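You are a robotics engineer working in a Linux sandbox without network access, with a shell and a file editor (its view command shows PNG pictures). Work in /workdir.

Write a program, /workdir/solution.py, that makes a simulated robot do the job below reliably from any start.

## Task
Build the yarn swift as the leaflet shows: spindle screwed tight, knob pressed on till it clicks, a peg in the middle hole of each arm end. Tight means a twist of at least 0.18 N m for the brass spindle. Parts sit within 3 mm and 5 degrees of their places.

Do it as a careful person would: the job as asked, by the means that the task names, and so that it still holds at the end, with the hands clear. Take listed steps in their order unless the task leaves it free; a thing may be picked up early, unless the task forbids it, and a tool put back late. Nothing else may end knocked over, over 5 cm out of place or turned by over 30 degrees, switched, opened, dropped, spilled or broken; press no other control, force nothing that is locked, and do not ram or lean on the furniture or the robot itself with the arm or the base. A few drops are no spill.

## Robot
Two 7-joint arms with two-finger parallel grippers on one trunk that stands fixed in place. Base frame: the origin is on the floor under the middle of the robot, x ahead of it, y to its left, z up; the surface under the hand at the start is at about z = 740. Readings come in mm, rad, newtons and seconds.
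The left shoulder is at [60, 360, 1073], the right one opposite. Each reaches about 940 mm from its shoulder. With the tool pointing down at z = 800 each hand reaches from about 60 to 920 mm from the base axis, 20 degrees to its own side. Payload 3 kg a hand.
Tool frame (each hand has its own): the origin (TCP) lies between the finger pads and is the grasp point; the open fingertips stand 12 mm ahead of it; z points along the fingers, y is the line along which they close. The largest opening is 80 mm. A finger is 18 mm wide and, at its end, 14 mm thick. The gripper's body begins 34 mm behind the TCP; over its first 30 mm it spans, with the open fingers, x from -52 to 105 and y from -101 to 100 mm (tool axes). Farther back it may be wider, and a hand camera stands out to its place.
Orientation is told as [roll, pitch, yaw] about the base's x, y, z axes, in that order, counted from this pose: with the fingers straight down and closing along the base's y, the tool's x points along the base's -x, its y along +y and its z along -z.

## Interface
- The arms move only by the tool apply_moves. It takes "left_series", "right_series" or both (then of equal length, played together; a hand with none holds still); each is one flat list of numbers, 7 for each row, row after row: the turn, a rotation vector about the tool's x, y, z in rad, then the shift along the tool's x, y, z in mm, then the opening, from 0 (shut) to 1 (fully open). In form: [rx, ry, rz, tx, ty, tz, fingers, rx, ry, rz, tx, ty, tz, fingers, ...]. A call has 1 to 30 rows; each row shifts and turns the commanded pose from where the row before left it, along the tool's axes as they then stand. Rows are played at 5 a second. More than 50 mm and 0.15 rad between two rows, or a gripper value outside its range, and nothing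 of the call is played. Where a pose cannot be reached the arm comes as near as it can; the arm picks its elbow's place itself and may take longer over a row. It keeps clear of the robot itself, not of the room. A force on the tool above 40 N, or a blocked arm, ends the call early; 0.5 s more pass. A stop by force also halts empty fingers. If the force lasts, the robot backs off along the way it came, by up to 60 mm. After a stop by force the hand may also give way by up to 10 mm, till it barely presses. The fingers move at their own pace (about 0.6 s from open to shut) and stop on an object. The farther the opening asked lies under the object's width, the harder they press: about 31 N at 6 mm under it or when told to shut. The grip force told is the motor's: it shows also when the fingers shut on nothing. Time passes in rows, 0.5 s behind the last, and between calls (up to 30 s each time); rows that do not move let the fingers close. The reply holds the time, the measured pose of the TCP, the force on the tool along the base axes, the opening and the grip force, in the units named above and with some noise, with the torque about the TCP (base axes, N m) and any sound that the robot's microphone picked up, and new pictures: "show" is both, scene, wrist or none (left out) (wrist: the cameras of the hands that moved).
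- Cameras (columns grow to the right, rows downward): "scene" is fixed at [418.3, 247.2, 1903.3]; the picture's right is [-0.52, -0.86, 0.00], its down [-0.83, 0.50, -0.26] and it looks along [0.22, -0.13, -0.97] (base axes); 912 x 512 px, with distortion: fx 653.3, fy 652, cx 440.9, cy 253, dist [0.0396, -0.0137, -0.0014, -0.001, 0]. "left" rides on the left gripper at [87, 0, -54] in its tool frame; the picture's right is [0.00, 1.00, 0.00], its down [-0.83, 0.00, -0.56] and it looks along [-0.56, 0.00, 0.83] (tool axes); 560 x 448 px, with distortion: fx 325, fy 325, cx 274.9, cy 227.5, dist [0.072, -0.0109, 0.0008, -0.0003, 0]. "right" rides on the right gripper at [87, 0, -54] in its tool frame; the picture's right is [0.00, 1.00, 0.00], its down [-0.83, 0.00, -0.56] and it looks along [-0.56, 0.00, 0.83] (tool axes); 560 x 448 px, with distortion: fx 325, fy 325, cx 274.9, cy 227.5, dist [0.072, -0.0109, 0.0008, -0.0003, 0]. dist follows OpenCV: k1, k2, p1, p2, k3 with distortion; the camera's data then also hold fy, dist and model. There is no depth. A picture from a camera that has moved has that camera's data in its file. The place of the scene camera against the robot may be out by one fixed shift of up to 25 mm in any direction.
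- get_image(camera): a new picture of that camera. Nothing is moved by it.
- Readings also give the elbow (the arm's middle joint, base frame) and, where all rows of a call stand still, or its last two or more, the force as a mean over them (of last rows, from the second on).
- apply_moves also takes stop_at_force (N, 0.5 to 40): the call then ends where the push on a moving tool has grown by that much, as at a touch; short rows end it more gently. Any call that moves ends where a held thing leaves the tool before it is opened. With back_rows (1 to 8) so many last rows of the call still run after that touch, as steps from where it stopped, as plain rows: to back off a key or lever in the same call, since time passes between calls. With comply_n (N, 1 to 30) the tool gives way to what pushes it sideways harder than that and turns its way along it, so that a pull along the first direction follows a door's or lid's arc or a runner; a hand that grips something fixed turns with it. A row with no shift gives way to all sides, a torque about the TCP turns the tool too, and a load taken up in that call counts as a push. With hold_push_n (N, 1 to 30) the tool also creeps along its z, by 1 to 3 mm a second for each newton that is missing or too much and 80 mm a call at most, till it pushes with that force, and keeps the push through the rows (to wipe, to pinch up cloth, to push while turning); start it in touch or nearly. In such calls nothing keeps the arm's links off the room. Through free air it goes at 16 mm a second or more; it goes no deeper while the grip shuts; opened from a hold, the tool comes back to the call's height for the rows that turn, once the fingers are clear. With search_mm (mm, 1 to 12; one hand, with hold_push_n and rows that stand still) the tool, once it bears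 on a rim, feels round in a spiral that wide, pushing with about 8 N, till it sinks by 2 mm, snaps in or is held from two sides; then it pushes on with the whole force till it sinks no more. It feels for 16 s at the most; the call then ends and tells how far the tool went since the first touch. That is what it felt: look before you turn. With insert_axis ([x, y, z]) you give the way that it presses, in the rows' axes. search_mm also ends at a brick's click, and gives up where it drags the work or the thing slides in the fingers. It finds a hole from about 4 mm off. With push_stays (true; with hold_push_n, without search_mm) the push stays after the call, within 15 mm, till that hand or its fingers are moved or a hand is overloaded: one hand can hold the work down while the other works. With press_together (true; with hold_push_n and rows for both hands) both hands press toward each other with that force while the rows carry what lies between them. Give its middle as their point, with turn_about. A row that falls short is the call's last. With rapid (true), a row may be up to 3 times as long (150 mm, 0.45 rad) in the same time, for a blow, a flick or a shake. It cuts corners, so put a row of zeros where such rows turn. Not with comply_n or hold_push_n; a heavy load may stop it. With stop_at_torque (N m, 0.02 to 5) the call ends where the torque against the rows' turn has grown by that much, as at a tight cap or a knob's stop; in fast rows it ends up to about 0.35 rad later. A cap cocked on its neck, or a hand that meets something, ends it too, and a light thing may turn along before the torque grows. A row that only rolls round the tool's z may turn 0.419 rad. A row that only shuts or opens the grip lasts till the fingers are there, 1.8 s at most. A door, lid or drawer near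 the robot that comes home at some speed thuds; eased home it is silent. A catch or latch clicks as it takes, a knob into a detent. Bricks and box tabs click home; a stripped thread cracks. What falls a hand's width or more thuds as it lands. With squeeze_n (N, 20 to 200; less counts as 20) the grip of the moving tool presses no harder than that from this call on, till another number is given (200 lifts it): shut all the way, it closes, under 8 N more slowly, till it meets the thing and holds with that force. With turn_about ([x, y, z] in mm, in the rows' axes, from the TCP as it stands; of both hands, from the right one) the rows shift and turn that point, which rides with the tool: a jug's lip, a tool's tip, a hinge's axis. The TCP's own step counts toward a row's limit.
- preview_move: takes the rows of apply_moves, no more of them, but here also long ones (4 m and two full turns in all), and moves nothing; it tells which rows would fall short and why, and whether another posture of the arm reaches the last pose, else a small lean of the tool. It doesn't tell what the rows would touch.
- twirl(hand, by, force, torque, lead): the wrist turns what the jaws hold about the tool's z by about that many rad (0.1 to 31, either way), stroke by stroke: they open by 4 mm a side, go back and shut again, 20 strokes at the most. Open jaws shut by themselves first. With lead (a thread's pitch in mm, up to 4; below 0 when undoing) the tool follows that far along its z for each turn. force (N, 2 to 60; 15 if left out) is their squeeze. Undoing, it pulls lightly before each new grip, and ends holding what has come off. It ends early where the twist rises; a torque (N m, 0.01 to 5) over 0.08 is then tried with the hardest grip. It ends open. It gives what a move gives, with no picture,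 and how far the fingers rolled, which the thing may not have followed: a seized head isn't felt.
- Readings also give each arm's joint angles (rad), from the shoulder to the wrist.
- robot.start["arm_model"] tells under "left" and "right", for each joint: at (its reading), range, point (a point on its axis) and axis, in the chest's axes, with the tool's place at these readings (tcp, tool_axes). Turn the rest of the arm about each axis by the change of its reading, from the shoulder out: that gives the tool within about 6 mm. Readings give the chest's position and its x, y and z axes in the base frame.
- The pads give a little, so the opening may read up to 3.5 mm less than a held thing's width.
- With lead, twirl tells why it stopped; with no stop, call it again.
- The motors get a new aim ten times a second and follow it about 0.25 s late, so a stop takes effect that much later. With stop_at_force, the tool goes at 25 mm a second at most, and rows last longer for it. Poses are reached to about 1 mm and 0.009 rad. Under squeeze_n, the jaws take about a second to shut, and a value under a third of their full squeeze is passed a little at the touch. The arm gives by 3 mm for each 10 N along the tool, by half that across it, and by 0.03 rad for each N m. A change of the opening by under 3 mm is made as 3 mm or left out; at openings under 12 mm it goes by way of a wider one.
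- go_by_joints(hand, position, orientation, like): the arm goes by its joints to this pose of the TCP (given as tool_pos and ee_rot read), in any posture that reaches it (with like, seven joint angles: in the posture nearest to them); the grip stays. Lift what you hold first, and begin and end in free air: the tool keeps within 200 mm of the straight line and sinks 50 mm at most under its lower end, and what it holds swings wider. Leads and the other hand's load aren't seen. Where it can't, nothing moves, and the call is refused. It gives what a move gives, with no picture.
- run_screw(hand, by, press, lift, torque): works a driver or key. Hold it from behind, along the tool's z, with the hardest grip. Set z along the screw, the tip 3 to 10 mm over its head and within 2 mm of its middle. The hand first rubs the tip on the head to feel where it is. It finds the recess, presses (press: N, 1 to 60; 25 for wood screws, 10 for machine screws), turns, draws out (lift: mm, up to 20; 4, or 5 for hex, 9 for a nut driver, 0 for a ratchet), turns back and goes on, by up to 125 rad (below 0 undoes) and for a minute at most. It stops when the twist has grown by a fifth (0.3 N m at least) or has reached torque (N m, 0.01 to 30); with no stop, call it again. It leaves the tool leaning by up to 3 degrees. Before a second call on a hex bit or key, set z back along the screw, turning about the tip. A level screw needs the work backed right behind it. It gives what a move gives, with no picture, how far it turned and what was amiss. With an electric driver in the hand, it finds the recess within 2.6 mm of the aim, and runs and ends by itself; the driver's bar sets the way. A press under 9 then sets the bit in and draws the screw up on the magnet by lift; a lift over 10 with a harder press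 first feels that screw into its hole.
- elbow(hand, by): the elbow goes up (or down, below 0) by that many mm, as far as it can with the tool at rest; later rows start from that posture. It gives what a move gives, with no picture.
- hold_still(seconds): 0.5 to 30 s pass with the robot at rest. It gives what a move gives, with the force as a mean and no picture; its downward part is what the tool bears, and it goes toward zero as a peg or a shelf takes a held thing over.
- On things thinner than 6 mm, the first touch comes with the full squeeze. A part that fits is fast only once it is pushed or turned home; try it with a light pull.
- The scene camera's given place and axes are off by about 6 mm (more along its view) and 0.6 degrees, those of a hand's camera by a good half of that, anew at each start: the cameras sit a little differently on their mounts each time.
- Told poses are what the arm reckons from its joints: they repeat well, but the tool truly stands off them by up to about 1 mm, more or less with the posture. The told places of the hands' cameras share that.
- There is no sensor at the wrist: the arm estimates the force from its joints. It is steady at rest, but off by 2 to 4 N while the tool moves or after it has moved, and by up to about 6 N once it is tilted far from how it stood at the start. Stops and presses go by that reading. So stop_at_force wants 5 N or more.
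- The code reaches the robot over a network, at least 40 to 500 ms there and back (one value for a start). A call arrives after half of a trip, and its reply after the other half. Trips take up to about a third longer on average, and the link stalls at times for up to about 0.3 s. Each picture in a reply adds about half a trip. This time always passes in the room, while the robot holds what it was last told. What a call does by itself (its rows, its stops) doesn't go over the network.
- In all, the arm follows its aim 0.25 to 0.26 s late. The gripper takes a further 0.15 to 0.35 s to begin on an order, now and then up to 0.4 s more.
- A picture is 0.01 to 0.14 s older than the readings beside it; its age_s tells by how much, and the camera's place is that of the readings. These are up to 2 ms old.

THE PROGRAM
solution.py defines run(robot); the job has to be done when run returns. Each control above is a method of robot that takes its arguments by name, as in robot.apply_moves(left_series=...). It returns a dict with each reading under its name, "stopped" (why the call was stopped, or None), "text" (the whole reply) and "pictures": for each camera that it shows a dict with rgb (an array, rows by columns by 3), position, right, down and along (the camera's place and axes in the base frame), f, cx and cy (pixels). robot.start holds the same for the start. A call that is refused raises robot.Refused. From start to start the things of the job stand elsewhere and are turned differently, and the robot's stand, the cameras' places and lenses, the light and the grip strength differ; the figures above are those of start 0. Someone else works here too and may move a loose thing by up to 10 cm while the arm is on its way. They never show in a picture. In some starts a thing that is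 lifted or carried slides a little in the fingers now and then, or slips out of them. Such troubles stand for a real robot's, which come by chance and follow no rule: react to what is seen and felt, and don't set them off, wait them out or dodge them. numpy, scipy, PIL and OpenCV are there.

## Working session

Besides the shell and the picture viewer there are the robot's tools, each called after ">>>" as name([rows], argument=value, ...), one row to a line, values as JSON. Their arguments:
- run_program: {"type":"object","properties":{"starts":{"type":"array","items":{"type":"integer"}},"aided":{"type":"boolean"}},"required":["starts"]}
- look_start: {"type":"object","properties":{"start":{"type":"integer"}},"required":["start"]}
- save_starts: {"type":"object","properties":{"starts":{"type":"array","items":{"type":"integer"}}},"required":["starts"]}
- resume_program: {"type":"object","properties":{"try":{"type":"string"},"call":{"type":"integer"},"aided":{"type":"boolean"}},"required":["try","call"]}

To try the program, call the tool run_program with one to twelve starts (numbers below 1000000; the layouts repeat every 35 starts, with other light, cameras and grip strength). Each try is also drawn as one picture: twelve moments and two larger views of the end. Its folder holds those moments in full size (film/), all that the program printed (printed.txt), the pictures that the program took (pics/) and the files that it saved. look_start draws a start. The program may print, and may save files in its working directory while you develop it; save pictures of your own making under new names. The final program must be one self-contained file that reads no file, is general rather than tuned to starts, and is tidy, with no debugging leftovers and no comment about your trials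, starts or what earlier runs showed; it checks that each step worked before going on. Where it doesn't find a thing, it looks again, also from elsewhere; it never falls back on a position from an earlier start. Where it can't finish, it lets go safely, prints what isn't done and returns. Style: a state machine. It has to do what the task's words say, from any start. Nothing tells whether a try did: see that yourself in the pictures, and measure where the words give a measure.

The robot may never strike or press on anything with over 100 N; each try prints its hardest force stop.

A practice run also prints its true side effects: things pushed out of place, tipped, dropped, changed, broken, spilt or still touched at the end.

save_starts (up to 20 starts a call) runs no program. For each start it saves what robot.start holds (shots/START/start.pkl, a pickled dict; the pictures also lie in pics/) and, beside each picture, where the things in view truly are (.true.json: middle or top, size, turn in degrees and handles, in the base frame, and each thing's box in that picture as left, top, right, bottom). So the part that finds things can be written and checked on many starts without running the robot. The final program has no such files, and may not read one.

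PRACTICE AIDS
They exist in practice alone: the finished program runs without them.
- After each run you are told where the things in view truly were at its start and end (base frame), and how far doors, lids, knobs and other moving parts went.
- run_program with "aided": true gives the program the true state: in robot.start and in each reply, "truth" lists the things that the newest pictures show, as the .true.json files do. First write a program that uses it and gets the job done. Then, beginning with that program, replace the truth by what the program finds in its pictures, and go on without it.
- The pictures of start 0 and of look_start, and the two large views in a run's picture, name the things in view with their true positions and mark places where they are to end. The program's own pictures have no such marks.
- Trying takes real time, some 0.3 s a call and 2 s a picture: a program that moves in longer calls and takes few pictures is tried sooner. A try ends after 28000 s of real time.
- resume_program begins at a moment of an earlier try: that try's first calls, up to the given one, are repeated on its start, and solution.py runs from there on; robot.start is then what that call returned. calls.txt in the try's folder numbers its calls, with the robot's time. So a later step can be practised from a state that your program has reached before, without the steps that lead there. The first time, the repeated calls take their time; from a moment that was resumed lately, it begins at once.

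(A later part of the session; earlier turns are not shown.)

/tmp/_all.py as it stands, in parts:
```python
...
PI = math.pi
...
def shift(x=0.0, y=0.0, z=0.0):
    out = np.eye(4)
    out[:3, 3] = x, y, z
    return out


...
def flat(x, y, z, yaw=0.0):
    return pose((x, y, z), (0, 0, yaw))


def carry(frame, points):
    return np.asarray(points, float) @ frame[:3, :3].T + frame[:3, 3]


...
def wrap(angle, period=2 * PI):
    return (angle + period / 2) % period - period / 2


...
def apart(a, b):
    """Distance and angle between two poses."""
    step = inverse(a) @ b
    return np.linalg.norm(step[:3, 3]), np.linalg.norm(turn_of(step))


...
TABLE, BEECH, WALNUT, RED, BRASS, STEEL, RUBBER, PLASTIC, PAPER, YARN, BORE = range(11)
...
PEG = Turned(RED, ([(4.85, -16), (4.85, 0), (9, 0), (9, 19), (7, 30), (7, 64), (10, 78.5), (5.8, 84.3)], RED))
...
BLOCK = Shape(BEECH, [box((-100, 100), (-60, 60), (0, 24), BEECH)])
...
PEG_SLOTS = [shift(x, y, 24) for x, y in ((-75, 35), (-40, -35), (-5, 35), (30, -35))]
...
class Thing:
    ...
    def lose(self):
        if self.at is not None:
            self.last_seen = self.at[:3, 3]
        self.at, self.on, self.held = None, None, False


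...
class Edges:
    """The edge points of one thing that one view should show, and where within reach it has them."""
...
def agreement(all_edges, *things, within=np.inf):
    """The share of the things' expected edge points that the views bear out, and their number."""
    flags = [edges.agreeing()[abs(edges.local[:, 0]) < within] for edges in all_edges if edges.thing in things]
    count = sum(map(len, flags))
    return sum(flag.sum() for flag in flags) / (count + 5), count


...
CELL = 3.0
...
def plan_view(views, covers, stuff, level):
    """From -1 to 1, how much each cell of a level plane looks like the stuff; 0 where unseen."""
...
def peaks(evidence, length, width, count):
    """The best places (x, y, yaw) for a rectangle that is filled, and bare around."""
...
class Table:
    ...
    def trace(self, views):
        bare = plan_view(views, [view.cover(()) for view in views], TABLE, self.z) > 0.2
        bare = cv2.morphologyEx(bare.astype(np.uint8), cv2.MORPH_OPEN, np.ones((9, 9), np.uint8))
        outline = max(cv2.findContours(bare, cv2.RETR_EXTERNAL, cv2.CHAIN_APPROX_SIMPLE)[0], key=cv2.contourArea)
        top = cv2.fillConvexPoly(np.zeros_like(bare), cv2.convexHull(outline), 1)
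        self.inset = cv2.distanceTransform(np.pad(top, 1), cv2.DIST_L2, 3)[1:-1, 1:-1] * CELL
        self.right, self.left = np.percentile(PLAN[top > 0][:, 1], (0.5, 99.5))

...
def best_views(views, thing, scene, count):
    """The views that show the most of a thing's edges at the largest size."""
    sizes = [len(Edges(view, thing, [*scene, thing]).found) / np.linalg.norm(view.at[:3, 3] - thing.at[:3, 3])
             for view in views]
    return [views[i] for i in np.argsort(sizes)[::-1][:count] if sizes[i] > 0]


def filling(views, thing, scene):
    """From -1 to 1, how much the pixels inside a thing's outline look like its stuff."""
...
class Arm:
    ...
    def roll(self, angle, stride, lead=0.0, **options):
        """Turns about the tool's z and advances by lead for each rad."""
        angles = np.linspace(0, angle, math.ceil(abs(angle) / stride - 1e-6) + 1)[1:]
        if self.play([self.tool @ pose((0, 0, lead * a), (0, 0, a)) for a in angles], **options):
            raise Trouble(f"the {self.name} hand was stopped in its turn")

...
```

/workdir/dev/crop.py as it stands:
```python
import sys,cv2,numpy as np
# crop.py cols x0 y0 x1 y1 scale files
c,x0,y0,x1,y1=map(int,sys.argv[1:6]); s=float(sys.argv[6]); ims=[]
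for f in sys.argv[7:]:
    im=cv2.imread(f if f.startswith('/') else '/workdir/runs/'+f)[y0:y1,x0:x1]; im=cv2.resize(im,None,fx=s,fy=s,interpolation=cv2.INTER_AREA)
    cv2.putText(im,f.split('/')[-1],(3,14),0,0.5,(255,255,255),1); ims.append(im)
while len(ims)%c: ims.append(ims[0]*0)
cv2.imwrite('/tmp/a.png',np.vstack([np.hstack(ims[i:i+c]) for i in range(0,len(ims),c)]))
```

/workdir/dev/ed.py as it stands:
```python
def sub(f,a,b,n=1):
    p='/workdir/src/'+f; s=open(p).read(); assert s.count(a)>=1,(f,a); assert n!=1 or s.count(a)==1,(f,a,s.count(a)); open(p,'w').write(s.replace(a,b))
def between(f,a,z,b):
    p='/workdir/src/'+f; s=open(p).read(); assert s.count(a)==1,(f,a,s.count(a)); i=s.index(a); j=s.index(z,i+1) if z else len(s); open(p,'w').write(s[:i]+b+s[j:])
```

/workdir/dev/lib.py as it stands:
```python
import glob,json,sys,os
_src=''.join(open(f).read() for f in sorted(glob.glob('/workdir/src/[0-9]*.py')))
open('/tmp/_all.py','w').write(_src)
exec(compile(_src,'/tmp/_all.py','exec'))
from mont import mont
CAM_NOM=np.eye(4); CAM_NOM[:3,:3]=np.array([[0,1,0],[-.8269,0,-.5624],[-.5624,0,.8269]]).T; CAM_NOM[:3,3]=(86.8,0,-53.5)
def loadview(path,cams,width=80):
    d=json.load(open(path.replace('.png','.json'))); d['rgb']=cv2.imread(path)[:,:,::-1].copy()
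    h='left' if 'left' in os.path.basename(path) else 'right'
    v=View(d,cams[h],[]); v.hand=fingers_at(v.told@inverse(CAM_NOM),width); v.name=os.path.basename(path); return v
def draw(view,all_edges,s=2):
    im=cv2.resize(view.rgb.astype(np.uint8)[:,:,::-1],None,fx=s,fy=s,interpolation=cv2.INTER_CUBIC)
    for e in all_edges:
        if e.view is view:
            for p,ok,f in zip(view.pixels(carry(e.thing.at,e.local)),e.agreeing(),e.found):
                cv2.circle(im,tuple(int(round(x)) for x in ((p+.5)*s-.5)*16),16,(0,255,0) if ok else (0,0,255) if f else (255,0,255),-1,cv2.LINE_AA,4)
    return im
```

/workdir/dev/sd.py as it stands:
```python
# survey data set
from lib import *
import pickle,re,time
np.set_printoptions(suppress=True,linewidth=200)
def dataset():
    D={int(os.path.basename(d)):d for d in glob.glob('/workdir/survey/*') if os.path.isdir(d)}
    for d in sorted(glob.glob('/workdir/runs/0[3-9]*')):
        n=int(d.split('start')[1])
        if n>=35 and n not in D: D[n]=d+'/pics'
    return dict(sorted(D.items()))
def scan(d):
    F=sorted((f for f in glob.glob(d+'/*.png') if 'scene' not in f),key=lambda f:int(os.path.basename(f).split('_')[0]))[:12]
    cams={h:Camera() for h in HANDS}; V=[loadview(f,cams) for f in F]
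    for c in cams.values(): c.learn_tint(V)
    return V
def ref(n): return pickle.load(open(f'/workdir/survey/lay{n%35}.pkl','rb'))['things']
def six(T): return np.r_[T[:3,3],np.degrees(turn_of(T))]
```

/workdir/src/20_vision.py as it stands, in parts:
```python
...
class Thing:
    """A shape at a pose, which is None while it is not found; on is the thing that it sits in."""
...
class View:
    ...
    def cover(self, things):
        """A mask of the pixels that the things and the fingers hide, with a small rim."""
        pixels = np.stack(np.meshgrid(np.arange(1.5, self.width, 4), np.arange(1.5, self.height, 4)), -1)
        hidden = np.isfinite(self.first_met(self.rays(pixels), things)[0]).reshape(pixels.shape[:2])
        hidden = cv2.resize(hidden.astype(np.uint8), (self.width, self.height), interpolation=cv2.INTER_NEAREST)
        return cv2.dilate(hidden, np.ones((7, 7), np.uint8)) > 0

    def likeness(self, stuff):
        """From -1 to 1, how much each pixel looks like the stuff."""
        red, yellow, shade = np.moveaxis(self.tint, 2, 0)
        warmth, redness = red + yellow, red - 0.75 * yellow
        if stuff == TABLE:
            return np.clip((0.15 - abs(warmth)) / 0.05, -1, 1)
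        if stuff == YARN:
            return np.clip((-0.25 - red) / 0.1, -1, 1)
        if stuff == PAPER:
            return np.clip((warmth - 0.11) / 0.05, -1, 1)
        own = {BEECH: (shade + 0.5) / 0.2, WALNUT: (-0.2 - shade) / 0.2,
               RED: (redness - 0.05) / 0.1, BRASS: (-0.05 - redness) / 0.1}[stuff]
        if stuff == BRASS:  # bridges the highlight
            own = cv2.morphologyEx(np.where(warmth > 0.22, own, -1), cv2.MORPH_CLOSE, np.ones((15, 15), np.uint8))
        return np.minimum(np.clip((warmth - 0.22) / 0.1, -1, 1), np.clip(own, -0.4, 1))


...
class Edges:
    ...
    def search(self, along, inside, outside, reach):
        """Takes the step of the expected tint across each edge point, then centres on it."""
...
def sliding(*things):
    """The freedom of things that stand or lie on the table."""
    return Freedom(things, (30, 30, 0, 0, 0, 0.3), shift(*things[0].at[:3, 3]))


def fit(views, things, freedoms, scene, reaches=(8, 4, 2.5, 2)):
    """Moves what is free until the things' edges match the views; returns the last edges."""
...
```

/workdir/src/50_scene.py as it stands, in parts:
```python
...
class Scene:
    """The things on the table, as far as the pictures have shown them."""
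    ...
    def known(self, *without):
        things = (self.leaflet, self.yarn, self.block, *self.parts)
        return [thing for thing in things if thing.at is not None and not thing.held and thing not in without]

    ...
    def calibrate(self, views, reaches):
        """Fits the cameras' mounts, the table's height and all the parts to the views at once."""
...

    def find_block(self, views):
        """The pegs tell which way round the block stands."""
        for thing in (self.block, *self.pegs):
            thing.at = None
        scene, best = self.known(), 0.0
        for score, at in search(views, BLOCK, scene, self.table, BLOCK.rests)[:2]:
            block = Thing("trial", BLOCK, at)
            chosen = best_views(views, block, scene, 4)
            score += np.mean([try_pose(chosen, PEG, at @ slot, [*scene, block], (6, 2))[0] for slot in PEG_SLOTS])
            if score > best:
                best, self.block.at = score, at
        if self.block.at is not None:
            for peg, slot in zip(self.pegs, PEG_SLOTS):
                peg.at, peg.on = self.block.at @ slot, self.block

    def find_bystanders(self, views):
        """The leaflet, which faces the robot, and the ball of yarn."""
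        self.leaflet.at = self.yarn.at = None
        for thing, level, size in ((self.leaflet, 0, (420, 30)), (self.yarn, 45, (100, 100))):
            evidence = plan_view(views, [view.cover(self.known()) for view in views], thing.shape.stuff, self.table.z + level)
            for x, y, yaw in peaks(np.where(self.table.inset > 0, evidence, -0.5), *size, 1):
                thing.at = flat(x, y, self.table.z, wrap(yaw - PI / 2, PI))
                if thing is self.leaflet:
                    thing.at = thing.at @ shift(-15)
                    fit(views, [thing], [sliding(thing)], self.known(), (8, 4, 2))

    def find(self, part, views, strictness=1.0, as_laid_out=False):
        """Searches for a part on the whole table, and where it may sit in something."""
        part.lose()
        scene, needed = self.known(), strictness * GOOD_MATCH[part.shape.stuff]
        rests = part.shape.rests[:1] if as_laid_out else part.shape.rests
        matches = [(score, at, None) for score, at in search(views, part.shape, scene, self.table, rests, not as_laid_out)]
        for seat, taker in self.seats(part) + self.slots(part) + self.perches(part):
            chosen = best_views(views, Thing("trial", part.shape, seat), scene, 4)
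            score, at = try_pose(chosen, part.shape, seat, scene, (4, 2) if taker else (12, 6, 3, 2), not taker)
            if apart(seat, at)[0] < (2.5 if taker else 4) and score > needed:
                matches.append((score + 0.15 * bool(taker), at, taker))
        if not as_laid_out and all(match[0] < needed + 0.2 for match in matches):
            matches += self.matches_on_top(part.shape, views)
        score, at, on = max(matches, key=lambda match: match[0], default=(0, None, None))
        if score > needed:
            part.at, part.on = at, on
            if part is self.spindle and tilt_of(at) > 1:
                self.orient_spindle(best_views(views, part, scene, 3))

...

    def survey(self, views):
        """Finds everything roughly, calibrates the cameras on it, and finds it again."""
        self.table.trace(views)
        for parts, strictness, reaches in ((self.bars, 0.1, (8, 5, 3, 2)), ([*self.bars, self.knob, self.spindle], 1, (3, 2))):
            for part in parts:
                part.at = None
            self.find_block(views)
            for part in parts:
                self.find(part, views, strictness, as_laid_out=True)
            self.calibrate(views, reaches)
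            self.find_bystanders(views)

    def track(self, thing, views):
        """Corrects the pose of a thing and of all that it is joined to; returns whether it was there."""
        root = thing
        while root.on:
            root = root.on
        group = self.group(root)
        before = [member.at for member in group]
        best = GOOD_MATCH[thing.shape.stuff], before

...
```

```bash
cd /workdir/dev; python - <<'EOF'
from ed import *
sub('20_vision.py',"""            return np.clip((warmth - 0.11) / 0.05, -1, 1)
""","""            return np.clip(np.minimum(warmth - 0.11, 0.45 - warmth) / 0.05, -1, 1)
""")
between('50_scene.py','    def find_block(self, views):','    def find(self, part','''    def find_block(self, views):
        """The pegs tell the block from anything else, and which way round it stands."""
        for thing in (self.block, *self.pegs):
            thing.at = None
        scene, best = self.known(), 0.0
        for score, at in search(views, BLOCK, scene, self.table, BLOCK.rests):
            block = Thing("trial", BLOCK, at)
            chosen = best_views(views, block, scene, 4)
            redness = np.mean([filling(chosen, Thing("trial", PEG, at @ slot), [*scene, block]) for slot in PEG_SLOTS])
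            if redness > -0.15 and score + 2 * redness > best:
                best, self.block.at = score + 2 * redness, at
        if self.block.at is not None:
            for peg, slot in zip(self.pegs, PEG_SLOTS):
                peg.at, peg.on = self.block.at @ slot, self.block

    def find_bystanders(self, views):
        """The leaflet, which faces the robot, and the ball of yarn."""
        self.leaflet.at = self.yarn.at = None
        covers = [view.cover(()) for view in views]
        for thing, level, size in ((self.leaflet, 0, (420, 80)), (self.yarn, 45, (100, 100))):
            evidence = plan_view(views, covers, thing.shape.stuff, self.table.z + level)
            for x, y, yaw in peaks(np.where(self.table.inset > 0, evidence, -0.5), *size, 1):
                thing.at = flat(x, y, self.table.z, wrap(yaw - PI / 2, PI))
        if self.leaflet.at is not None:
            self.leaflet.at = self.leaflet.at @ shift(-40)
            fit(views, [self.leaflet], [sliding(self.leaflet)], self.known(), (16, 8, 4, 2))

''')
EOF
cat > t10.py <<'EOF'
from sd import *
D=dataset(); K=list(D)[int(sys.argv[1])::2]
for n in K:
    V=scan(D[n]); sc=Scene(); sc.table.trace(V); sc.find_bystanders(V); R=dict(ref(n))
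    t=sc.leaflet
    print(n,None if t.at is None else six(inverse(R[t.name])@t.at)[[0,1,5]].round(), sc.yarn.at is not None and sc.yarn.at[:2,3].round(),end=' | ',flush=True)
EOF
export OMP_NUM_THREADS=1; (python t10.py 0 > /tmp/o1.txt 2>&1 &); python t10.py 1 > /tmp/o2.txt 2>&1; sleep 4; cat /tmp/o1.txt /tmp/o2.txt | tr -s ' '
```

```text
0 [-3. 0. 0.] [ 999. -396.] | 2 [-4. 1. -0.] [1128. -486.] | 4 [-4. 2. 1.] False | 6 [-7. 1. -0.] [1092. -498.] | 8 [128. 6. -13.] [ 999. -501.] | 10 [-4. 0. 1.] [1077. -399.] | 12 [ -32. -280. -1.] [1002. -387.] | 14 [-5. -2. -1.] [ 987. -459.] | 16 [-7. -6. 0.] [1005. -387.] | 18 [ 0. 4. -0.] [1002. -546.] | 20 [119. 52. -11.] [ 993. -498.] | 22 [-8. 3. 1.] [1065. -402.] | 24 [ 9. -4. -1.] [1086. -402.] | 26 [-3. 2. -0.] [ 996. -336.] | 28 [-6. -1. -2.] False | 30 [-1. -1. 0.] [1002. -489.] | 32 [156. 7. 10.] False | 34 [167. -27. 10.] False | 41 [-2. -4. 3.] [1071. -492.] | 56 [ 1. -4. 4.] [1119. -552.] | 67 [161. 16. 3.] [ 990. -429.] | 105 [-5. -0. 0.] [ 993. -393.] | 122 [-6. 1. -0.] [ 996. -501.] | 126 [-5. -2. 3.] [1074. -540.] | 131 [-0. -0. -0.] [ 990. -345.] | 135 [-6. -0. 0.] [1011. -495.] | 138 [-11. -3. -0.] [1092. -447.] | 141 [ 5. -4. -3.] False | 146 [ 4. -4. -0.] [1104. -483.] | 156 [-5. -3. 0.] [1059. -390.] | 160 [135. 41. -14.] [ 987. -486.] | 163 [170. 20. -2.] False | 166 [ 2. 4. -1.] [ 996. -351.] | 1 [-0. -2. 1.] False | 3 [-2. -0. 1.] [1002. -384.] | 5 [-3. -2. 0.] [ 999. -390.] | 7 [-3. 3. -1.] [ 990. -441.] | 9 [-8. -3. -0.] [ 990. -387.] | 11 [-6. 3. 0.] [1092. -384.] | 13 [83. 7. -2.] [ 996. -345.] | 15 [ 4. -2. 1.] [1035. -489.] | 17 [-2. -3. 2.] [1005. -504.] | 19 [-5. -3. -0.] [ 996. -498.] | 21 [-6. 3. 1.] False | 23 [150. 12. 6.] False | 25 [ 3. -2. -0.] [1065. -543.] | 27 [113. 18. -6.] [1008. -489.]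 | 29 [2. 0. 1.] [1071. -498.] | 31 [217. 202. -93.] [1005. -348.] | 33 [-1. 1. -0.] [1122. -447.] | 35 [ 3. 4. -1.] [1005. -396.] | 46 [-2. 2. 0.] [1053. -381.] | 63 [ 2. -1. -2.] [1047. -561.] | 72 [ 0. 3. -0.] [1077. -486.] | 111 [ 4. -1. -0.] [1101. -489.] | 123 [137. -23. -30.] False | 130 [167. 27. 13.] [1008. -531.] | 132 [-3. 0. 0.] False | 136 [192. 203. -93.] [1002. -357.] | 139 [-4. -3. 0.] False | 142 [ 8. -1. 3.] False | 151 [-7. -2. -0.] [1086. -390.] | 159 [-4. -2. 0.] [ 999. -492.] | 162 [2. 2. 2.] [1068. -396.] | 164 [-16. 2. 0.] [1092. -405.] | 169 [-5. 3. -1.] [1047. -489.] | 
```

```bash
cd /workdir/dev; python - <<'EOF'
from ed import *
between('50_scene.py','    def find_bystanders(self, views):','    def find(self, part','''    def find_bystanders(self, views):
        """The ball of yarn, and the leaflet by its lower edge, which faces the robot."""
        self.leaflet.at = self.yarn.at = None
        covers, z = [view.cover(()) for view in views], self.table.z
        wool = np.where(self.table.inset > 0, plan_view(views, covers, YARN, z + 45), -0.5)
        for x, y, _ in peaks(wool, 100, 100, 1):
            self.yarn.at = flat(x, y, z)
        paper = np.where(self.table.inset > 40, plan_view(views, covers, PAPER, z), -0.5)
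        for x, y, yaw in peaks(np.minimum(paper, -np.roll(paper, int(30 / CELL), 0)), 420, 30, 1):
            self.leaflet.at = flat(x, y, z, wrap(yaw - PI / 2, PI)) @ shift(-15)
            fit(views, [self.leaflet], [sliding(self.leaflet)], self.known(), (16, 8, 4, 2))

''')
EOF
sed -i 's/, sc.yarn.at is not None and sc.yarn.at\[:2,3\].round()//' t10.py
export OMP_NUM_THREADS=1; (python t10.py 0 > /tmp/o1.txt 2>&1 &); python t10.py 1 > /tmp/o2.txt 2>&1; sleep 4; cat /tmp/o1.txt /tmp/o2.txt | tr -s ' '
```

```text
0 [-3. 0. 0.] | 2 [-4. 1. -0.] | 4 [-4. 2. 1.] | 6 [-7. 1. -0.] | 8 [ 1. -2. -1.] | 10 [-4. 0. 1.] | 12 [-247. -273. 2.] | 14 [-4. -1. -1.] | 16 [-7. -6. 0.] | 18 [ 0. 4. -0.] | 20 [-0. 7. 0.] | 22 [-8. 3. 1.] | 24 [ 9. -4. -1.] | 26 [-3. 2. -0.] | 28 [-6. -1. -2.] | 30 [-1. -1. 0.] | 32 [ 4. 1. -0.] | 34 [1. 0. 0.] | 41 [-2. -4. 3.] | 56 [ 1. -5. 4.] | 67 [-1. 5. -3.] | 105 [-5. -0. 0.] | 122 [-6. 1. -0.] | 126 [-5. -2. 3.] | 131 [-0. -0. -0.] | 135 [-6. -0. 0.] | 138 [-11. -3. -0.] | 141 [ 5. -4. -3.] | 146 [ 4. -4. -0.] | 156 [-5. -3. 0.] | 160 [-3. 3. -3.] | 163 [4. 2. 0.] | 166 [ 2. 4. -1.] | 1 [-0. -2. 1.] | 3 [-2. -0. 1.] | 5 [-3. -2. 0.] | 7 [-3. 3. -1.] | 9 [-8. -3. -0.] | 11 [-6. 3. 0.] | 13 [ 0. -3. 2.] | 15 [ 4. -2. 1.] | 17 [-2. -3. 2.] | 19 [-5. -3. -0.] | 21 [-6. 3. 1.] | 23 [-0. -0. -2.] | 25 [ 3. -2. -0.] | 27 [-5. 5. -0.] | 29 [2. 0. 1.] | 31 [-4. -4. 1.] | 33 [-1. 1. -0.] | 35 [ 3. 4. -1.] | 46 [-2. 2. 0.] | 63 [ 2. -1. -2.] | 72 [ 0. 3. -0.] | 111 [ 4. -1. -0.] | 123 [-5. 0. -1.] | 130 [-6. 0. -0.] | 132 [-3. 0. 0.] | 136 [-5. -3. 1.] | 139 [-4. -3. 0.] | 142 [ 8. -1. 3.] | 151 [-7. -2. -0.] | 159 [-4. -2. 0.] | 162 [2. 2. 2.] | 164 [-16. 2. 0.] | 169 [-5. 3. -1.] | 
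```

```bash
cd /workdir/dev; python - <<'EOF'
from ed import *
between('50_scene.py','    def survey(self, views):','    def track(self, thing','''    def survey(self, views):
        """Finds everything roughly, calibrates the cameras on it, and finds it again."""
        self.table.trace(views)
        for parts, strictness, reaches in ((self.bars, 0.1, (8, 5, 3, 2)), ([*self.bars, self.knob, self.spindle], 1, (3, 2))):
            for part in self.parts:
                part.lose()
            self.find_bystanders(views)
            self.find_block(views)
            for part in parts:
                self.find(part, views, strictness, as_laid_out=True)
            self.calibrate(views, reaches)

''')
sub('50_scene.py','''        for thing in (self.block, *self.pegs):
            thing.at = None
        scene, best''','''        self.block.at = None
        scene, best''')
EOF
cat > s3.py <<'EOF'
from sd import *
D=dataset(); K=list(D)[int(sys.argv[1])::2] if len(sys.argv)==2 else list(map(int,sys.argv[2:]))
for n in K:
    V=scan(D[n]); sc=Scene(); t0=time.time(); sc.survey(V); R=dict(ref(n)); out=[]; low=9
    for t in (sc.leaflet,sc.block,*sc.parts[:6]):
        if t.at is None: out.append(t.name+' None'); continue
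        a,b=(carry(T,(0,0,16)) for T in (t.at,R[t.name])); d=np.linalg.norm(a-b)
        if d>(25 if t is sc.leaflet else 5) or (t is sc.block and apart(t.at,R[t.name])[1]>.1): out.append('%s off %.0f'%(t.name,d))
        if t in (sc.block,*sc.bars): low=min(low,agreement([Edges(v,t,sc.known(),2) for v in best_views(V,t,sc.known(t),4)],t)[0])
    print(n,'z%.1f'%sc.table.z,'%.2f'%low,*out,end=' | ',flush=True)
EOF
python -c "
from sd import *
print(dict(ref(12))['leaflet'][:3,3])"
export OMP_NUM_THREADS=1; (python s3.py 0 > /tmp/o1.txt 2>&1 &); python s3.py 1 > /tmp/o2.txt 2>&1; sleep 15; cat /tmp/o1.txt /tmp/o2.txt | tr -s ' '
```

```text
[1148.1945222   361.70890648  739.89626726]
Still running in the background as job /tmp/bash_jobs.1000/7490d2ad5bc2 (pid 9502).
```

```bash
cd /workdir/dev; ./ctx 037_start169 "feet have moved" 1 12 12 150; echo; ./ctx 037_start156 "feet have moved" 1 10 10 150
```

```text
#174 mv3 l {hp16.0} t367 [636.5 44.4 792.7] F [-2.2 -0.2 17.4] w 30.7 q [0.22 0.75 0.3 ]
#175 mv3 l {hp16.0} t368 [636.4 44. 791.3] F [-1.8 -1.5 16.8] w 30.7 q [0.18 0.77 0.35]
#176 mv1 l {hp16.0} t369 [636.6 44.9 791.5] F [ 0.4 -0.9 13.9] w 30.6 q [0.16 0.77 0.37]
#177 mv1 l t370 [636.3 45.2 791.5] F [ 1.8 -0.5 6.1] w 30.6 q [0.16 0.77 0.37]
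 TWIST -4.3 [0.06 0.06 0.05 0.07 0.13 0.55 0.46] True
#178 mv1 l t372 [636.2 45.3 791.3] F [ 0.1 0.5 -1.2] w 42.6 q [0.16 0.77 0.37]
#179 mv7 l {sf15} t374 [634.1 47. 817. ] F [ 1.7 0.8 -2. ] w 42.6 q [0.14 0.71 0.39]
#180 mv3 l t376 [636.6 44.7 861.7] F [ 2. 1.5 -1.5] w 79.6 q [0.13 0.64 0.42]
 track upper foot False 0.01/70 sup 0.0 vague 0.25 d [0. 0. 0.] [ 0. 0. -0.]
 track upper foot False 0.53/110 sup 0.0 vague 0.11 d [0. 0. 0.] [0. 0. 0.]
 track upper foot False 0.07/122 sup 0.01 vague 0.11 d [0. 0. 0.] [0. 0. 0.]
 track upper foot False 0.04/108 sup 0.02 vague 0.16 d [0. 0. 0.] [0. 0. 0.]
!! the feet have moved
== on_recover spindle
== on_search spindle
#183 mv14 l t382 [655. 57.6 957.2] F [0.8 0. 0.1] w 79.6 q [0.1 0.71 0.36]
#185 mv30 l t390 [709.8 46.3 943.8] F [ 0.6 2.9 -1.3] w 79.6 q [-0.14 0.86 0.84]
#186 mv1 l t390 [709.5 46.8 943.7] F [ 0.4 2.8 -1.3] w 79.6 q [-0.14 0.85 0.84]
 track block True 0.96/126 sup 0.95 vague 0.49 d [-0.17 0.01 0. ] [0. 0. 0.27]
 track upper foot False 0.00/316 sup 0.0 vague 0.11 d [0. 0. 0.] [ 0. 0. -0.]
 track upper foot True 0.97/356 sup 0.97 vague 0.08 d [-0.55 -0.08 0. ] [0. 0. 0.16]
 track spindle True 0.81/313 sup 0.77 vague 0.08 d [ 0.07 -0.01 0.04] [ 0.07 -0.02 0.01]
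 track lower arm True 0.90/147 sup 0.78 vague 0.39 d [-0.65 0.05 0. ] [0. 0. 0.01]
== on_choose spindle
== on_pick lower arm

#137 mv1 l {hp16.0} t314 [658.2 27.6 791.9] F [-2. 0.6 14.3] w 30.4 q [0.46 0.79 0.05]
#138 mv1 l t315 [657.2 28.2 791.9] F [1.7 0.7 6.8] w 30.4 q [0.46 0.79 0.06]
 TWIST -3.8 [0.05 0.1 0.16 0.39 0.22 0.62] True
#139 mv1 l t316 [657. 28.3 791.8] F [ 0. 0.8 -0.2] w 42.4 q [0.46 0.79 0.06]
#140 mv7 l {sf15} t319 [655.9 28.7 817.9] F [-0.3 0.8 0.2] w 42.4 q [0.46 0.74 0.06]
#141 mv3 l t320 [657.3 28. 862.5] F [-1.2 0.8 1.4] w 80.1 q [0.45 0.66 0.07]
 track upper foot False 0.00/92 sup 0.0 vague 0.15 d [0. 0. 0.] [0. 0. 0.]
 track upper foot False 0.37/110 sup 0.0 vague 0.16 d [0. 0. 0.] [0. 0. 0.]
 track upper foot False 0.09/87 sup 0.01 vague 0.25 d [0. 0. 0.] [ 0. 0. -0.]
 track upper foot False 0.00/61 sup 0.0 vague 0.78 d [0. 0. 0.] [ 0. 0. -0.]
!! the feet have moved
== on_recover spindle
== on_search spindle
#144 mv13 l t326 [667.9 46.6 957.7] F [-0.3 1.2 2.2] w 80.1 q [0.3 0.58 0.07]
#146 mv30 l t334 [726.1 30.1 945.7] F [ 0. 1.2 -0.1] w 80.1 q [0.11 0.81 0.5 ]
#147 mv4 l t336 [732.1 29. 943.9] F [0.2 0.4 2.1] w 80.1 q [0.1 0.84 0.54]
 track block True 0.97/203 sup 0.97 vague 0.24 d [ 0.09 -0.14 0. ] [0. 0. 0.25]
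 track peg True 0.96/112 sup 0.86 vague 0.53 d [ 0.39 0.21 -0.01] [ 0.03 -0.14 0.13]
 track peg True 0.89/87 sup 0.84 vague 0.91 d [-0.43 -0.24 -0.06] [ 0.08 0.11 -0.05]
 track upper foot False 0.03/312 sup 0.03 vague 0.09 d [0. 0. 0.] [0. 0. 0.]
 track upper foot True 0.91/324 sup 0.89 vague 0.11 d [ 0.06 -0.08 0. ] [0. 0. 0.01]
```

```bash
cd /workdir/dev; ./ctx 037_start151 "did not go in" 1 22 3 150; echo; ./ctx 037_start160 "did not go in" 1 20 0 150; echo; ./ctx 037_start166 "did not go in" 1 18 0 150
```

```text
#170 mv4 l t328 [784.3 399.1 824. ] F [ 0.5 -0.1 -0.4] w 51.4 q [-0.21 0.87 0.2 ]
#171 mv14 l {sf10} t332 [784.3 399.1 754.1] F [-0.2 -1.1 -0.9] w 51.4 q [-0.2 1. 0.18]
#172 mv1 l t333 [784.3 399.1 754.1] F [-0.4 -0.6 -1.6] w 31.8 q [-0.2 1. 0.18]
#173 mv6 l {sf25} t335 [784.2 399.1 779. ] F [-0.3 -0.3 -2.5] w 31.8 q [-0.2 0.95 0.19]
#174 mv2 l t336 [783.3 399.1 814.6] F [ 0.4 -0.5 -1.5] w 31.8 q [-0.2 0.88 0.19]
 load lower arm 0.88 d(tool) [ 0.07 -0.71 -0.51] [-0.01 0.21 0.1 ]
== on_place lower arm
 plan lower arm l(30,14|w32 l0 g10 c0) > l(30,14|w32 l0 g10 c0)
#176 mv9 l t339 [677.1 109.6 851.5] F [ 0.2 -0.4 -1.1] w 31.8 q [0.21 0.64 0.2 ]
 load lower arm 0.89 d(tool) [0.31 0.13 0.14] [ 0.01 -0.11 0.02]
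 track spindle True 0.35/75 sup 0.32 vague 0.14 d [-0.69 -0.23 -0.07] [ 0.56 -0.09 -0.06]
#178 mv3 l t341 [662.4 60.5 850.7] F [ 0.3 -0.5 -1.6] w 31.8 q [0.28 0.66 0.2 ]
#179 mv2 l {sf12} t342 [663.5 60.6 841.4] F [ 0.1 0.4 -0.9] w 31.8 q [0.29 0.68 0.19]
 load lower arm 0.91 d(tool) [ 0.01 0.1 -0.22] [ 0. 0.03 -0.06]
#181 mv2 l t343 [663.6 60.8 840.8] F [ 0.1 0.4 -1. ] w 31.8 q [0.29 0.68 0.19]
#182 mv2 l t344 [662.1 61.2 839.8] F [ 1.1 -0.5 -1.2] w 31.8 q [0.29 0.68 0.19]
#183 mv2 l t345 [662.4 60.1 840.8] F [ 0.7 0. -1. ] w 31.8 q [0.29 0.68 0.19]
#184 mv20 l {sf8} t347 [662.8 60.2 836.6] F [ 0. -1.5 -1.8] w 31.8 q [0.29 0.69 0.2 ] stopped in row 5: FORCE
#185 mv3 l {hp10, 'search_mm': 3} t353 [666. 61.9 829.1] F [ 0.5 -0.6 0. ] w 31.8 q [0.22 0.74 0.25] stopped in row 3: it sank and bears again, or is 
#186 mv14 l {sf8} t354 [666.6 61.9 828.2] F [ 0.4 -1.1 -1.2] w 31.8 q [0.22 0.75 0.26] stopped in row 4: FORCE
 LOWER lower arm in 3 [ 2.4 -0.4 26.8]
#187 mv7 l {sf15} t356 [665.3 62.3 859.5] F [ 0.3 -0.1 -3.2] w 31.8 q [0.22 0.69 0.26]
!! the lower arm did not go in
== on_recover lower arm
#188 mv7 l {sf20} t358 [665.4 62.6 889.9] F [-0.5 -0.7 -3.3] w 31.8 q [0.21 0.64 0.26]
== on_search lower arm

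#87 mv4 l t198 [ 506.7 -181.7 828.9] F [-0.2 -0.6 0.2] w 27.4 q [ 0.92 0.72 -0.02]
#88 mv15 l {sf10} t201 [ 507.1 -181.5 759.6] F [-0.7 0.5 1.8] w 27.4 q [ 0.93 0.87 -0.04]
#89 mv1 l t203 [ 507. -181.6 759.6] F [-1.1 0.2 1.4] w 7.4 q [ 0.93 0.87 -0.04]
#90 mv6 l {sf25} t204 [ 506.7 -181.6 784.6] F [ 0.3 -0.5 -2.7] w 7.4 q [ 0.92 0.81 -0.03]
#91 mv2 l t205 [ 507. -181.4 818.2] F [-0.7 -0.1 -1.8] w 7.4 q [ 0.92 0.74 -0.02]
 load spindle 0.77 d(tool) [-0.09 0.07 -0.3 ] [0. 0.06 0.02]
== on_place spindle
 plan spindle l(3,49|w8 l15 g10 c1) > l(3,49|w8 l75 g10 c2)
#93 mv28 l t212 [598. 54.1 838.5] F [-2. -3.7 -1.1] w 7.4 q [-0.1 1.07 0.45]
 load spindle 0.55 d(tool) [-0. 0.31 0. ] [0. 0.01 0.02]
 track upper foot True 0.64/109 sup 0.5 vague 0.09 d [0.25 0.48 0. ] [0. 0. 0.02]
#95 mv2 l t214 [579.2 32.7 838.9] F [-2.3 -1.9 -1. ] w 7.4 q [-0.08 1.03 0.47]
#96 mv3 l {sf12} t215 [578.4 32.6 828.7] F [-2.1 -3.3 1.7] w 7.4 q [-0.08 1.06 0.46]
 load spindle 0.52 d(tool) [-0.06 0.4 0.01] [-0. 0.01 0.01]
#98 mv2 l t216 [579.9 32. 828.7] F [-3. -1.5 4.6] w 7.4 q [-0.08 1.06 0.46]
#99 mv2 l t217 [579.9 31.9 828.7] F [-3. -1.8 4.4] w 7.4 q [-0.08 1.06 0.46]
#100 mv2 l t218 [579.5 32.2 828.6] F [-0.2 -3.7 5.7] w 7.4 q [-0.08 1.06 0.46]
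#101 mv10 l {sf8} t220 [579.9 31.9 828.7] F [-1.5 -3.5 1.4] w 7.4 q [-0.08 1.06 0.46] stopped in row 3: FORCE
 LOWER spindle in 1 [ 0.2 -0.7 14.5]
#102 mv3 l {sf15} t221 [579. 32.2 838.6] F [-1.4 -4.1 -1.6] w 7.4 q [-0.08 1.04 0.46]
!! the spindle did not go in

#90 mv6 r {sf25} t224 [ 532.8 -299.6 782.9] F [ 0.8 -1.1 -3. ] w 7.2 q [ 0.25 0.42 -0.08]
#91 mv2 r t226 [ 532.3 -299.8 818.2] F [ 1.3 -1.1 -1.6] w 7.2 q [ 0.31 0.3 -0.15]
 load spindle 0.76 d(tool) [-0.06 -0.42 -0.21] [-0.02 0.09 -0.08]
== on_place spindle
 plan spindle r(3,49|w8 l15 g10 c2) > r(3,49|w8 l75 g10 c3)
#93 mv30 r t235 [536.6 -80.6 918.9] F [ 1.3 -1.2 -1.6] w 7.2 q [ 0.84 0.25 -0.15]
#94 mv25 r t241 [540.1 97.9 840.1] F [ 2.3 -1.4 -1.3] w 7.2 q [ 1.1 0.96 -0.07]
 load spindle 0.52 d(tool) [0.01 0.85 0.01] [0. 0.01 0.01]
 track upper foot True 0.63/76 sup 0.47 vague 0.18 d [ 0.24 -0.79 0. ] [0. 0. 0.04]
#96 mv3 r t243 [589.8 104.9 840. ] F [ 0.8 -1.1 -1.5] w 7.2 q [ 1.06 1.06 -0.09]
#97 mv3 r {sf12} t245 [590.1 105.9 828.7] F [ 1.6 -0.6 -0.8] w 7.2 q [ 1.06 1.09 -0.09]
 load spindle 0.58 d(tool) [-0.05 -0.02 0.02] [-0. 0.03 -0.01]
#99 mv2 r t247 [588.8 105.4 828.7] F [ 1.4 -0.9 -1.5] w 7.2 q [ 1.06 1.09 -0.09]
#100 mv2 r t248 [590. 105.9 829.1] F [ 1.9 -1.1 -2. ] w 7.2 q [ 1.06 1.09 -0.09]
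#101 mv2 r t249 [589.7 105. 829.1] F [ 1.4 -1. -1.3] w 7.2 q [ 1.05 1.09 -0.09]
#102 mv10 r {sf8} t251 [589.6 105.4 825.8] F [ 0.9 -0.5 1.2] w 7.2 q [ 1.06 1.1 -0.09] stopped in row 5: FORCE
 LOWER spindle in 1 [-0.2 0.2 11.1]
#103 mv3 r {sf15} t253 [589.6 104.9 835.2] F [ 2.2 -0.5 -3.4] w 7.2 q [ 1.06 1.08 -0.09]
!! the spindle did not go in
```

```bash
cd /workdir/dev; ls ../runs/037_start160/l0* ../runs/037_start166/l0* ../runs/037_start151/l1* | sed 's/.*runs.//' | tr '\n' ' '; python crop.py 3 260 0 860 560 0.8 037_start160/l092.jpg 037_start160/l094.jpg 037_start160/l097.jpg 037_start166/l092.jpg 037_start166/l095.jpg 037_start166/l098.jpg; ./ctx 037_start160 "did not go in" 1 0 60 130 | grep -v "^#" | head -30
```

```text
037_start151/l100.jpg 037_start151/l175.jpg 037_start151/l177.jpg 037_start151/l180.jpg 037_start151/l189.jpg 037_start151/l191.jpg 037_start151/l193.jpg 037_start151/l195.jpg 037_start151/l198.jpg 037_start160/l039.jpg 037_start160/l041.jpg 037_start160/l055.jpg 037_start160/l057.jpg 037_start160/l060.jpg 037_start160/l076.jpg 037_start160/l078.jpg 037_start160/l092.jpg 037_start160/l094.jpg 037_start160/l097.jpg 037_start166/l040.jpg 037_start166/l042.jpg 037_start166/l055.jpg 037_start166/l057.jpg 037_start166/l060.jpg 037_start166/l076.jpg 037_start166/l078.jpg 037_start166/l092.jpg 037_start166/l095.jpg 037_start166/l098.jpg !! the spindle did not go in
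== on_recover spindle
== on_search spindle
 load spindle 0.52 d(tool) [-0.08 0.14 -0. ] [-0. 0. 0.]
 load spindle 0.73 d(tool) [ 0.08 -0.77 -0.19] [0.01 0.04 0.04]
 load spindle 0.62 d(tool) [ 0.06 0.32 -0.14] [-0. 0.04 0. ]
 track block True 0.96/115 sup 0.96 vague 0.57 d [-0.19 -0.42 0. ] [0. 0. 0.06]
 track upper foot True 0.93/328 sup 0.91 vague 0.07 d [-0.58 -0.38 0. ] [ 0. 0. -0.04]
== on_place spindle
 plan spindle l(3,49|w8 l15 g10 c1) ~ l(3,49|w8 l15 g10 c1)
 load spindle 0.63 d(tool) [-0.05 0.12 -0.14] [-0. 0.02 -0.01]
 LOWER spindle in 1 [ 0. -0.3 -0.6]
 track spindle True 0.81/108 sup 0.71 vague 0.14 d [ 5.96 -0.53 0. ] [0.13 0. 0. ]
== on_choose spindle
== on_pick spindle
 plan spindle l(3,49|w8 l15 g10 c1) > l(3,49|w8 l75 g10 c2)
 track spindle True 0.81/106 sup 0.71 vague 0.13 d [-0.2 -0.02 0. ] [0.03 0. 0. ]
 load spindle 0.82 d(tool) [-0.07 0.91 -0.24] [-0. 0.03 0. ]
== on_place spindle
 plan spindle l(3,49|w8 l15 g10 c1) > l(3,49|w8 l75 g10 c2)
 load spindle 0.6 d(tool) [-0.03 0.19 -0. ] [-0. 0. -0.]
 track upper foot True 0.79/110 sup 0.74 vague 0.09 d [0.23 0.4 0. ] [0. 0. 0.06]
 load spindle 0.59 d(tool) [ 0. 0.24 -0.02] [-0. -0.02 -0.01]
 LOWER spindle in 1 [-0.1 -0.1 -0.2]
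 track spindle True 0.58/59 sup 0.56 vague 0.11 d [ 0.05 0.06 -0. ] [-0.06 0.42 -0.02]
== on_choose spindle
== on_screw lower foot
 track upper foot True 0.92/123 sup 0.91 vague 0.11 d [-0.7 -0.24 0. ] [ 0. 0. -0.04]
 find spindle [575. 30. 766. 0. 0. -45.] upper foot 0.88/105
```

View /tmp/a.png

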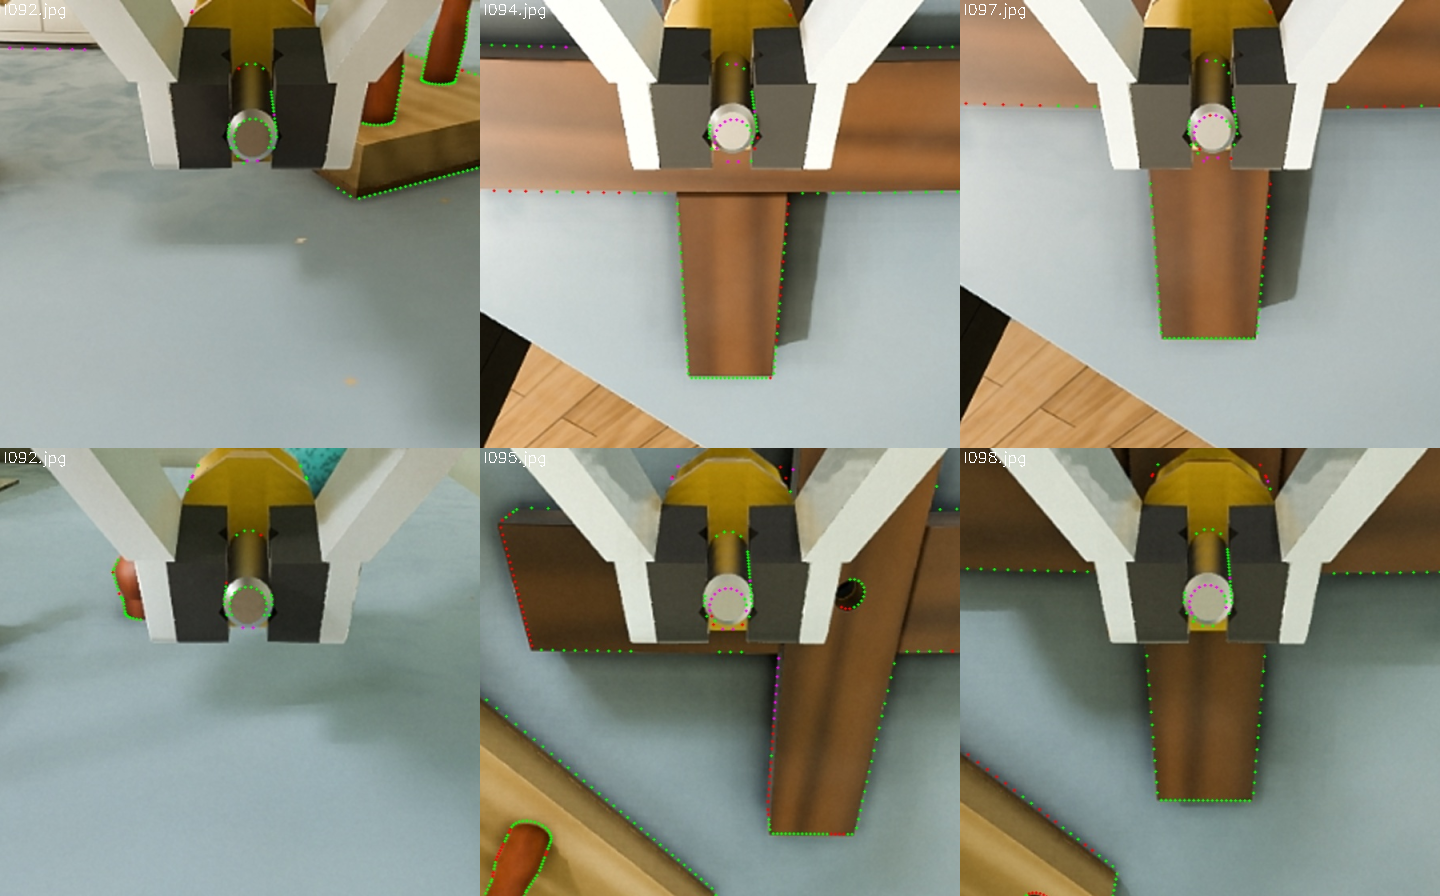

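```bash
cd /workdir/runs; grep -h LOWER 032_*/log.txt 037_*/log.txt | awk '{n=$2; if($3!="in") n=$2" "$3; for(i=1;i<=NF;i++) if($i=="in") k=$(i+1); c[n" "k]++} END{for(x in c) print x,c[x]}' | sort | tr '\n' ';'; echo; grep -H "LOWER.* in 3" 032_*/log.txt 037_*/log.txt | sed 's/\/log.txt://' | tr -s ' '; cd ../dev; ./ctx 037_start151 "did not go in" 1 0 40 130 | grep -v "^#" | head -14; cat /tmp/o1.txt /tmp/o2.txt | tr -s ' '
```

```text
knob 1 14;knob 3 5;lower arm 1 20;lower arm 3 2;lower foot 1 23;peg 1 75;peg 3 1;spindle 1 42;spindle 3 1;upper arm 1 20;upper arm 3 1;upper foot 1 21;
032_start111 LOWER spindle in 3 [ 1.5 1.1 -1.4]
032_start122 LOWER lower arm in 3 [-0.1 -0.5 0.4]
032_start123 LOWER peg in 3 [-2.8 -2. -3.5]
032_start126 LOWER knob in 3 [ 3.2 -0.7 0.9]
032_start138 LOWER knob in 3 [-1. -1.1 2. ]
037_start141 LOWER knob in 3 [1.3 0.8 1.3]
037_start146 LOWER knob in 3 [-1.7 1.3 0.8]
037_start151 LOWER lower arm in 3 [ 2.4 -0.4 26.8]
037_start151 LOWER upper arm in 3 [-2.2 2.8 0.1]
037_start156 LOWER knob in 3 [-0.3 -0.3 0.4]
!! the lower arm did not go in
== on_recover lower arm
== on_search lower arm
 load lower arm 0.9 d(tool) [ 1.06 -0.25 -4.26] [ 0.08 8.28 -0.09]
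 load lower arm 0.87 d(tool) [-0.3 0.88 -0.18] [ 0. -0.08 0.1 ]
 load lower arm 0.83 d(tool) [ 0.17 -0.98 0.24] [ 0. 0.02 -0.05]
 track block True 0.95/104 sup 0.96 vague 0.35 d [ 0.23 -0.12 0. ] [0. 0. 0.02]
 track peg True 0.67/16 sup 0.6 vague 0.26 d [-0. -0.06 0. ] [-0.01 0.04 0.03]
 track upper foot True 0.89/187 sup 0.83 vague 0.09 d [ 0.17 -0. 0. ] [ 0. 0. -0.]
 track spindle True 0.81/180 sup 0.8 vague 0.12 d [ 0.45 -2.36 0.07] [ 0.58 3.84 -0.06]
== on_place lower arm
 plan lower arm l(30,14|w32 l0 g10 c0) > l(30,14|w32 l0 g10 c0)
 load lower arm 0.89 d(tool) [0.14 0.13 0.11] [-0.01 -0.03 0.02]
 track spindle True 0.84/53 sup 0.82 vague 0.08 d [ 0.07 -0.06 0.12] [ 0.08 0.39 -0.12]
0 z739.2 0.91 spindle off 322 | 2 z739.0 0.87 | 4 z738.6 0.95 | 6 z740.1 0.96 | 8 z740.6 0.81 | 10 z740.4 0.94 | 12 z740.0 0.92 leaflet off 373 | 14 z739.8 0.90 | 16 z738.9 0.91 | 18 z739.2 0.93 | 20 z739.8 0.96 | 22 z739.6 0.93 | 24 z740.8 0.94 | 26 z739.5 0.93 | 28 z740.5 0.93 | 30 z740.0 0.95 | 32 z740.8 0.92 | 34 z740.4 0.95 | 41 z739.5 0.95 | 56 z740.7 0.91 | 67 z740.2 0.92 | 105 z739.2 0.93 spindle off 323 | 122 z740.1 0.94 | 126 z740.7 0.91 | 131 z739.7 0.94 | 135 z740.1 0.93 | 138 z740.1 0.96 | 141 z740.6 0.94 | 146 z740.7 0.93 | 156 z739.5 0.94 | 160 z740.2 0.97 | 163 z740.2 0.94 | 166 z739.6 0.94 | 1 z740.0 0.95 | 3 z739.7 0.91 | 5 z740.0 0.92 | 7 z740.1 0.92 | 9 z739.6 0.94 | 11 z739.8 0.93 | 13 z738.9 0.96 | 15 z740.5 0.95 | 17 z740.6 0.91 | 19 z739.6 0.92 | 21 z739.4 0.91 | 23 z741.0 0.93 | 25 z740.1 0.97 | 27 z739.8 0.90 | 29 z740.2 0.90 | 31 z737.8 0.95 | 33 z739.3 0.96 | 35 z740.0 0.95 spindle off 322 | 46 z739.3 0.92 | 63 z740.1 0.88 | 72 z740.4 0.96 | 111 z740.2 0.97 | 123 z738.5 0.93 | 130 z739.8 0.98 | 132 z740.0 0.92 | 136 z739.3 0.94 | 139 z739.3 0.94 | 142 z739.4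 0.81 | 151 z739.7 0.92 | 159 z739.6 0.91 | 162 z740.1 0.93 | 164 z739.2 0.94 | 169 z739.2 0.97 | 
```

```bash
cd /workdir/dev; ./ctx 037_start151 "did not go in" 1 48 0 130 | grep -v "^#"; python crop.py 3 0 0 1120 896 0.5 037_start151/$(ls ../runs/037_start151 | grep "^o16" | tail -1) 037_start151/o177.jpg 037_start151/$(ls ../runs/037_start151 | grep "^o19" | tail -1)
```

```text
 TWIST -2.4 [-0.12 -0.12 -0.07 -0.12 -0.1 -0.07 -0.14 0.03] False
 TWIST -4.1 [-0.04 -0.14 -0.06 0.07 0.25 0.48 0.47] True
 track upper foot False 0.00/79 sup 0.0 vague 0.24 d [0. 0. 0.] [ 0. 0. -0.]
 track upper foot False 0.58/59 sup 0.18 vague 0.35 d [0. 0. 0.] [0. 0. 0.]
 track upper foot False 0.39/104 sup 0.05 vague 0.11 d [0. 0. 0.] [ 0. 0. -0.]
 track upper foot True 0.93/100 sup 0.93 vague 0.1 d [-7.69 -2.63 0. ] [0. 0. 0.03]
== on_choose spindle
== on_pick lower arm
 plan lower arm l(30,14|w32 l0 g10 c0) > l(30,14|w32 l0 g10 c0)
 track lower arm True 0.97/202 sup 0.97 vague 0.1 d [0.03 0.19 0. ] [ 0. 0. -0.04]
 load lower arm 0.88 d(tool) [ 0.07 -0.71 -0.51] [-0.01 0.21 0.1 ]
== on_place lower arm
 plan lower arm l(30,14|w32 l0 g10 c0) > l(30,14|w32 l0 g10 c0)
 load lower arm 0.89 d(tool) [0.31 0.13 0.14] [ 0.01 -0.11 0.02]
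 track spindle True 0.35/75 sup 0.32 vague 0.14 d [-0.69 -0.23 -0.07] [ 0.56 -0.09 -0.06]
 load lower arm 0.91 d(tool) [ 0.01 0.1 -0.22] [ 0. 0.03 -0.06]
 LOWER lower arm in 3 [ 2.4 -0.4 26.8]
!! the lower arm did not go in
```

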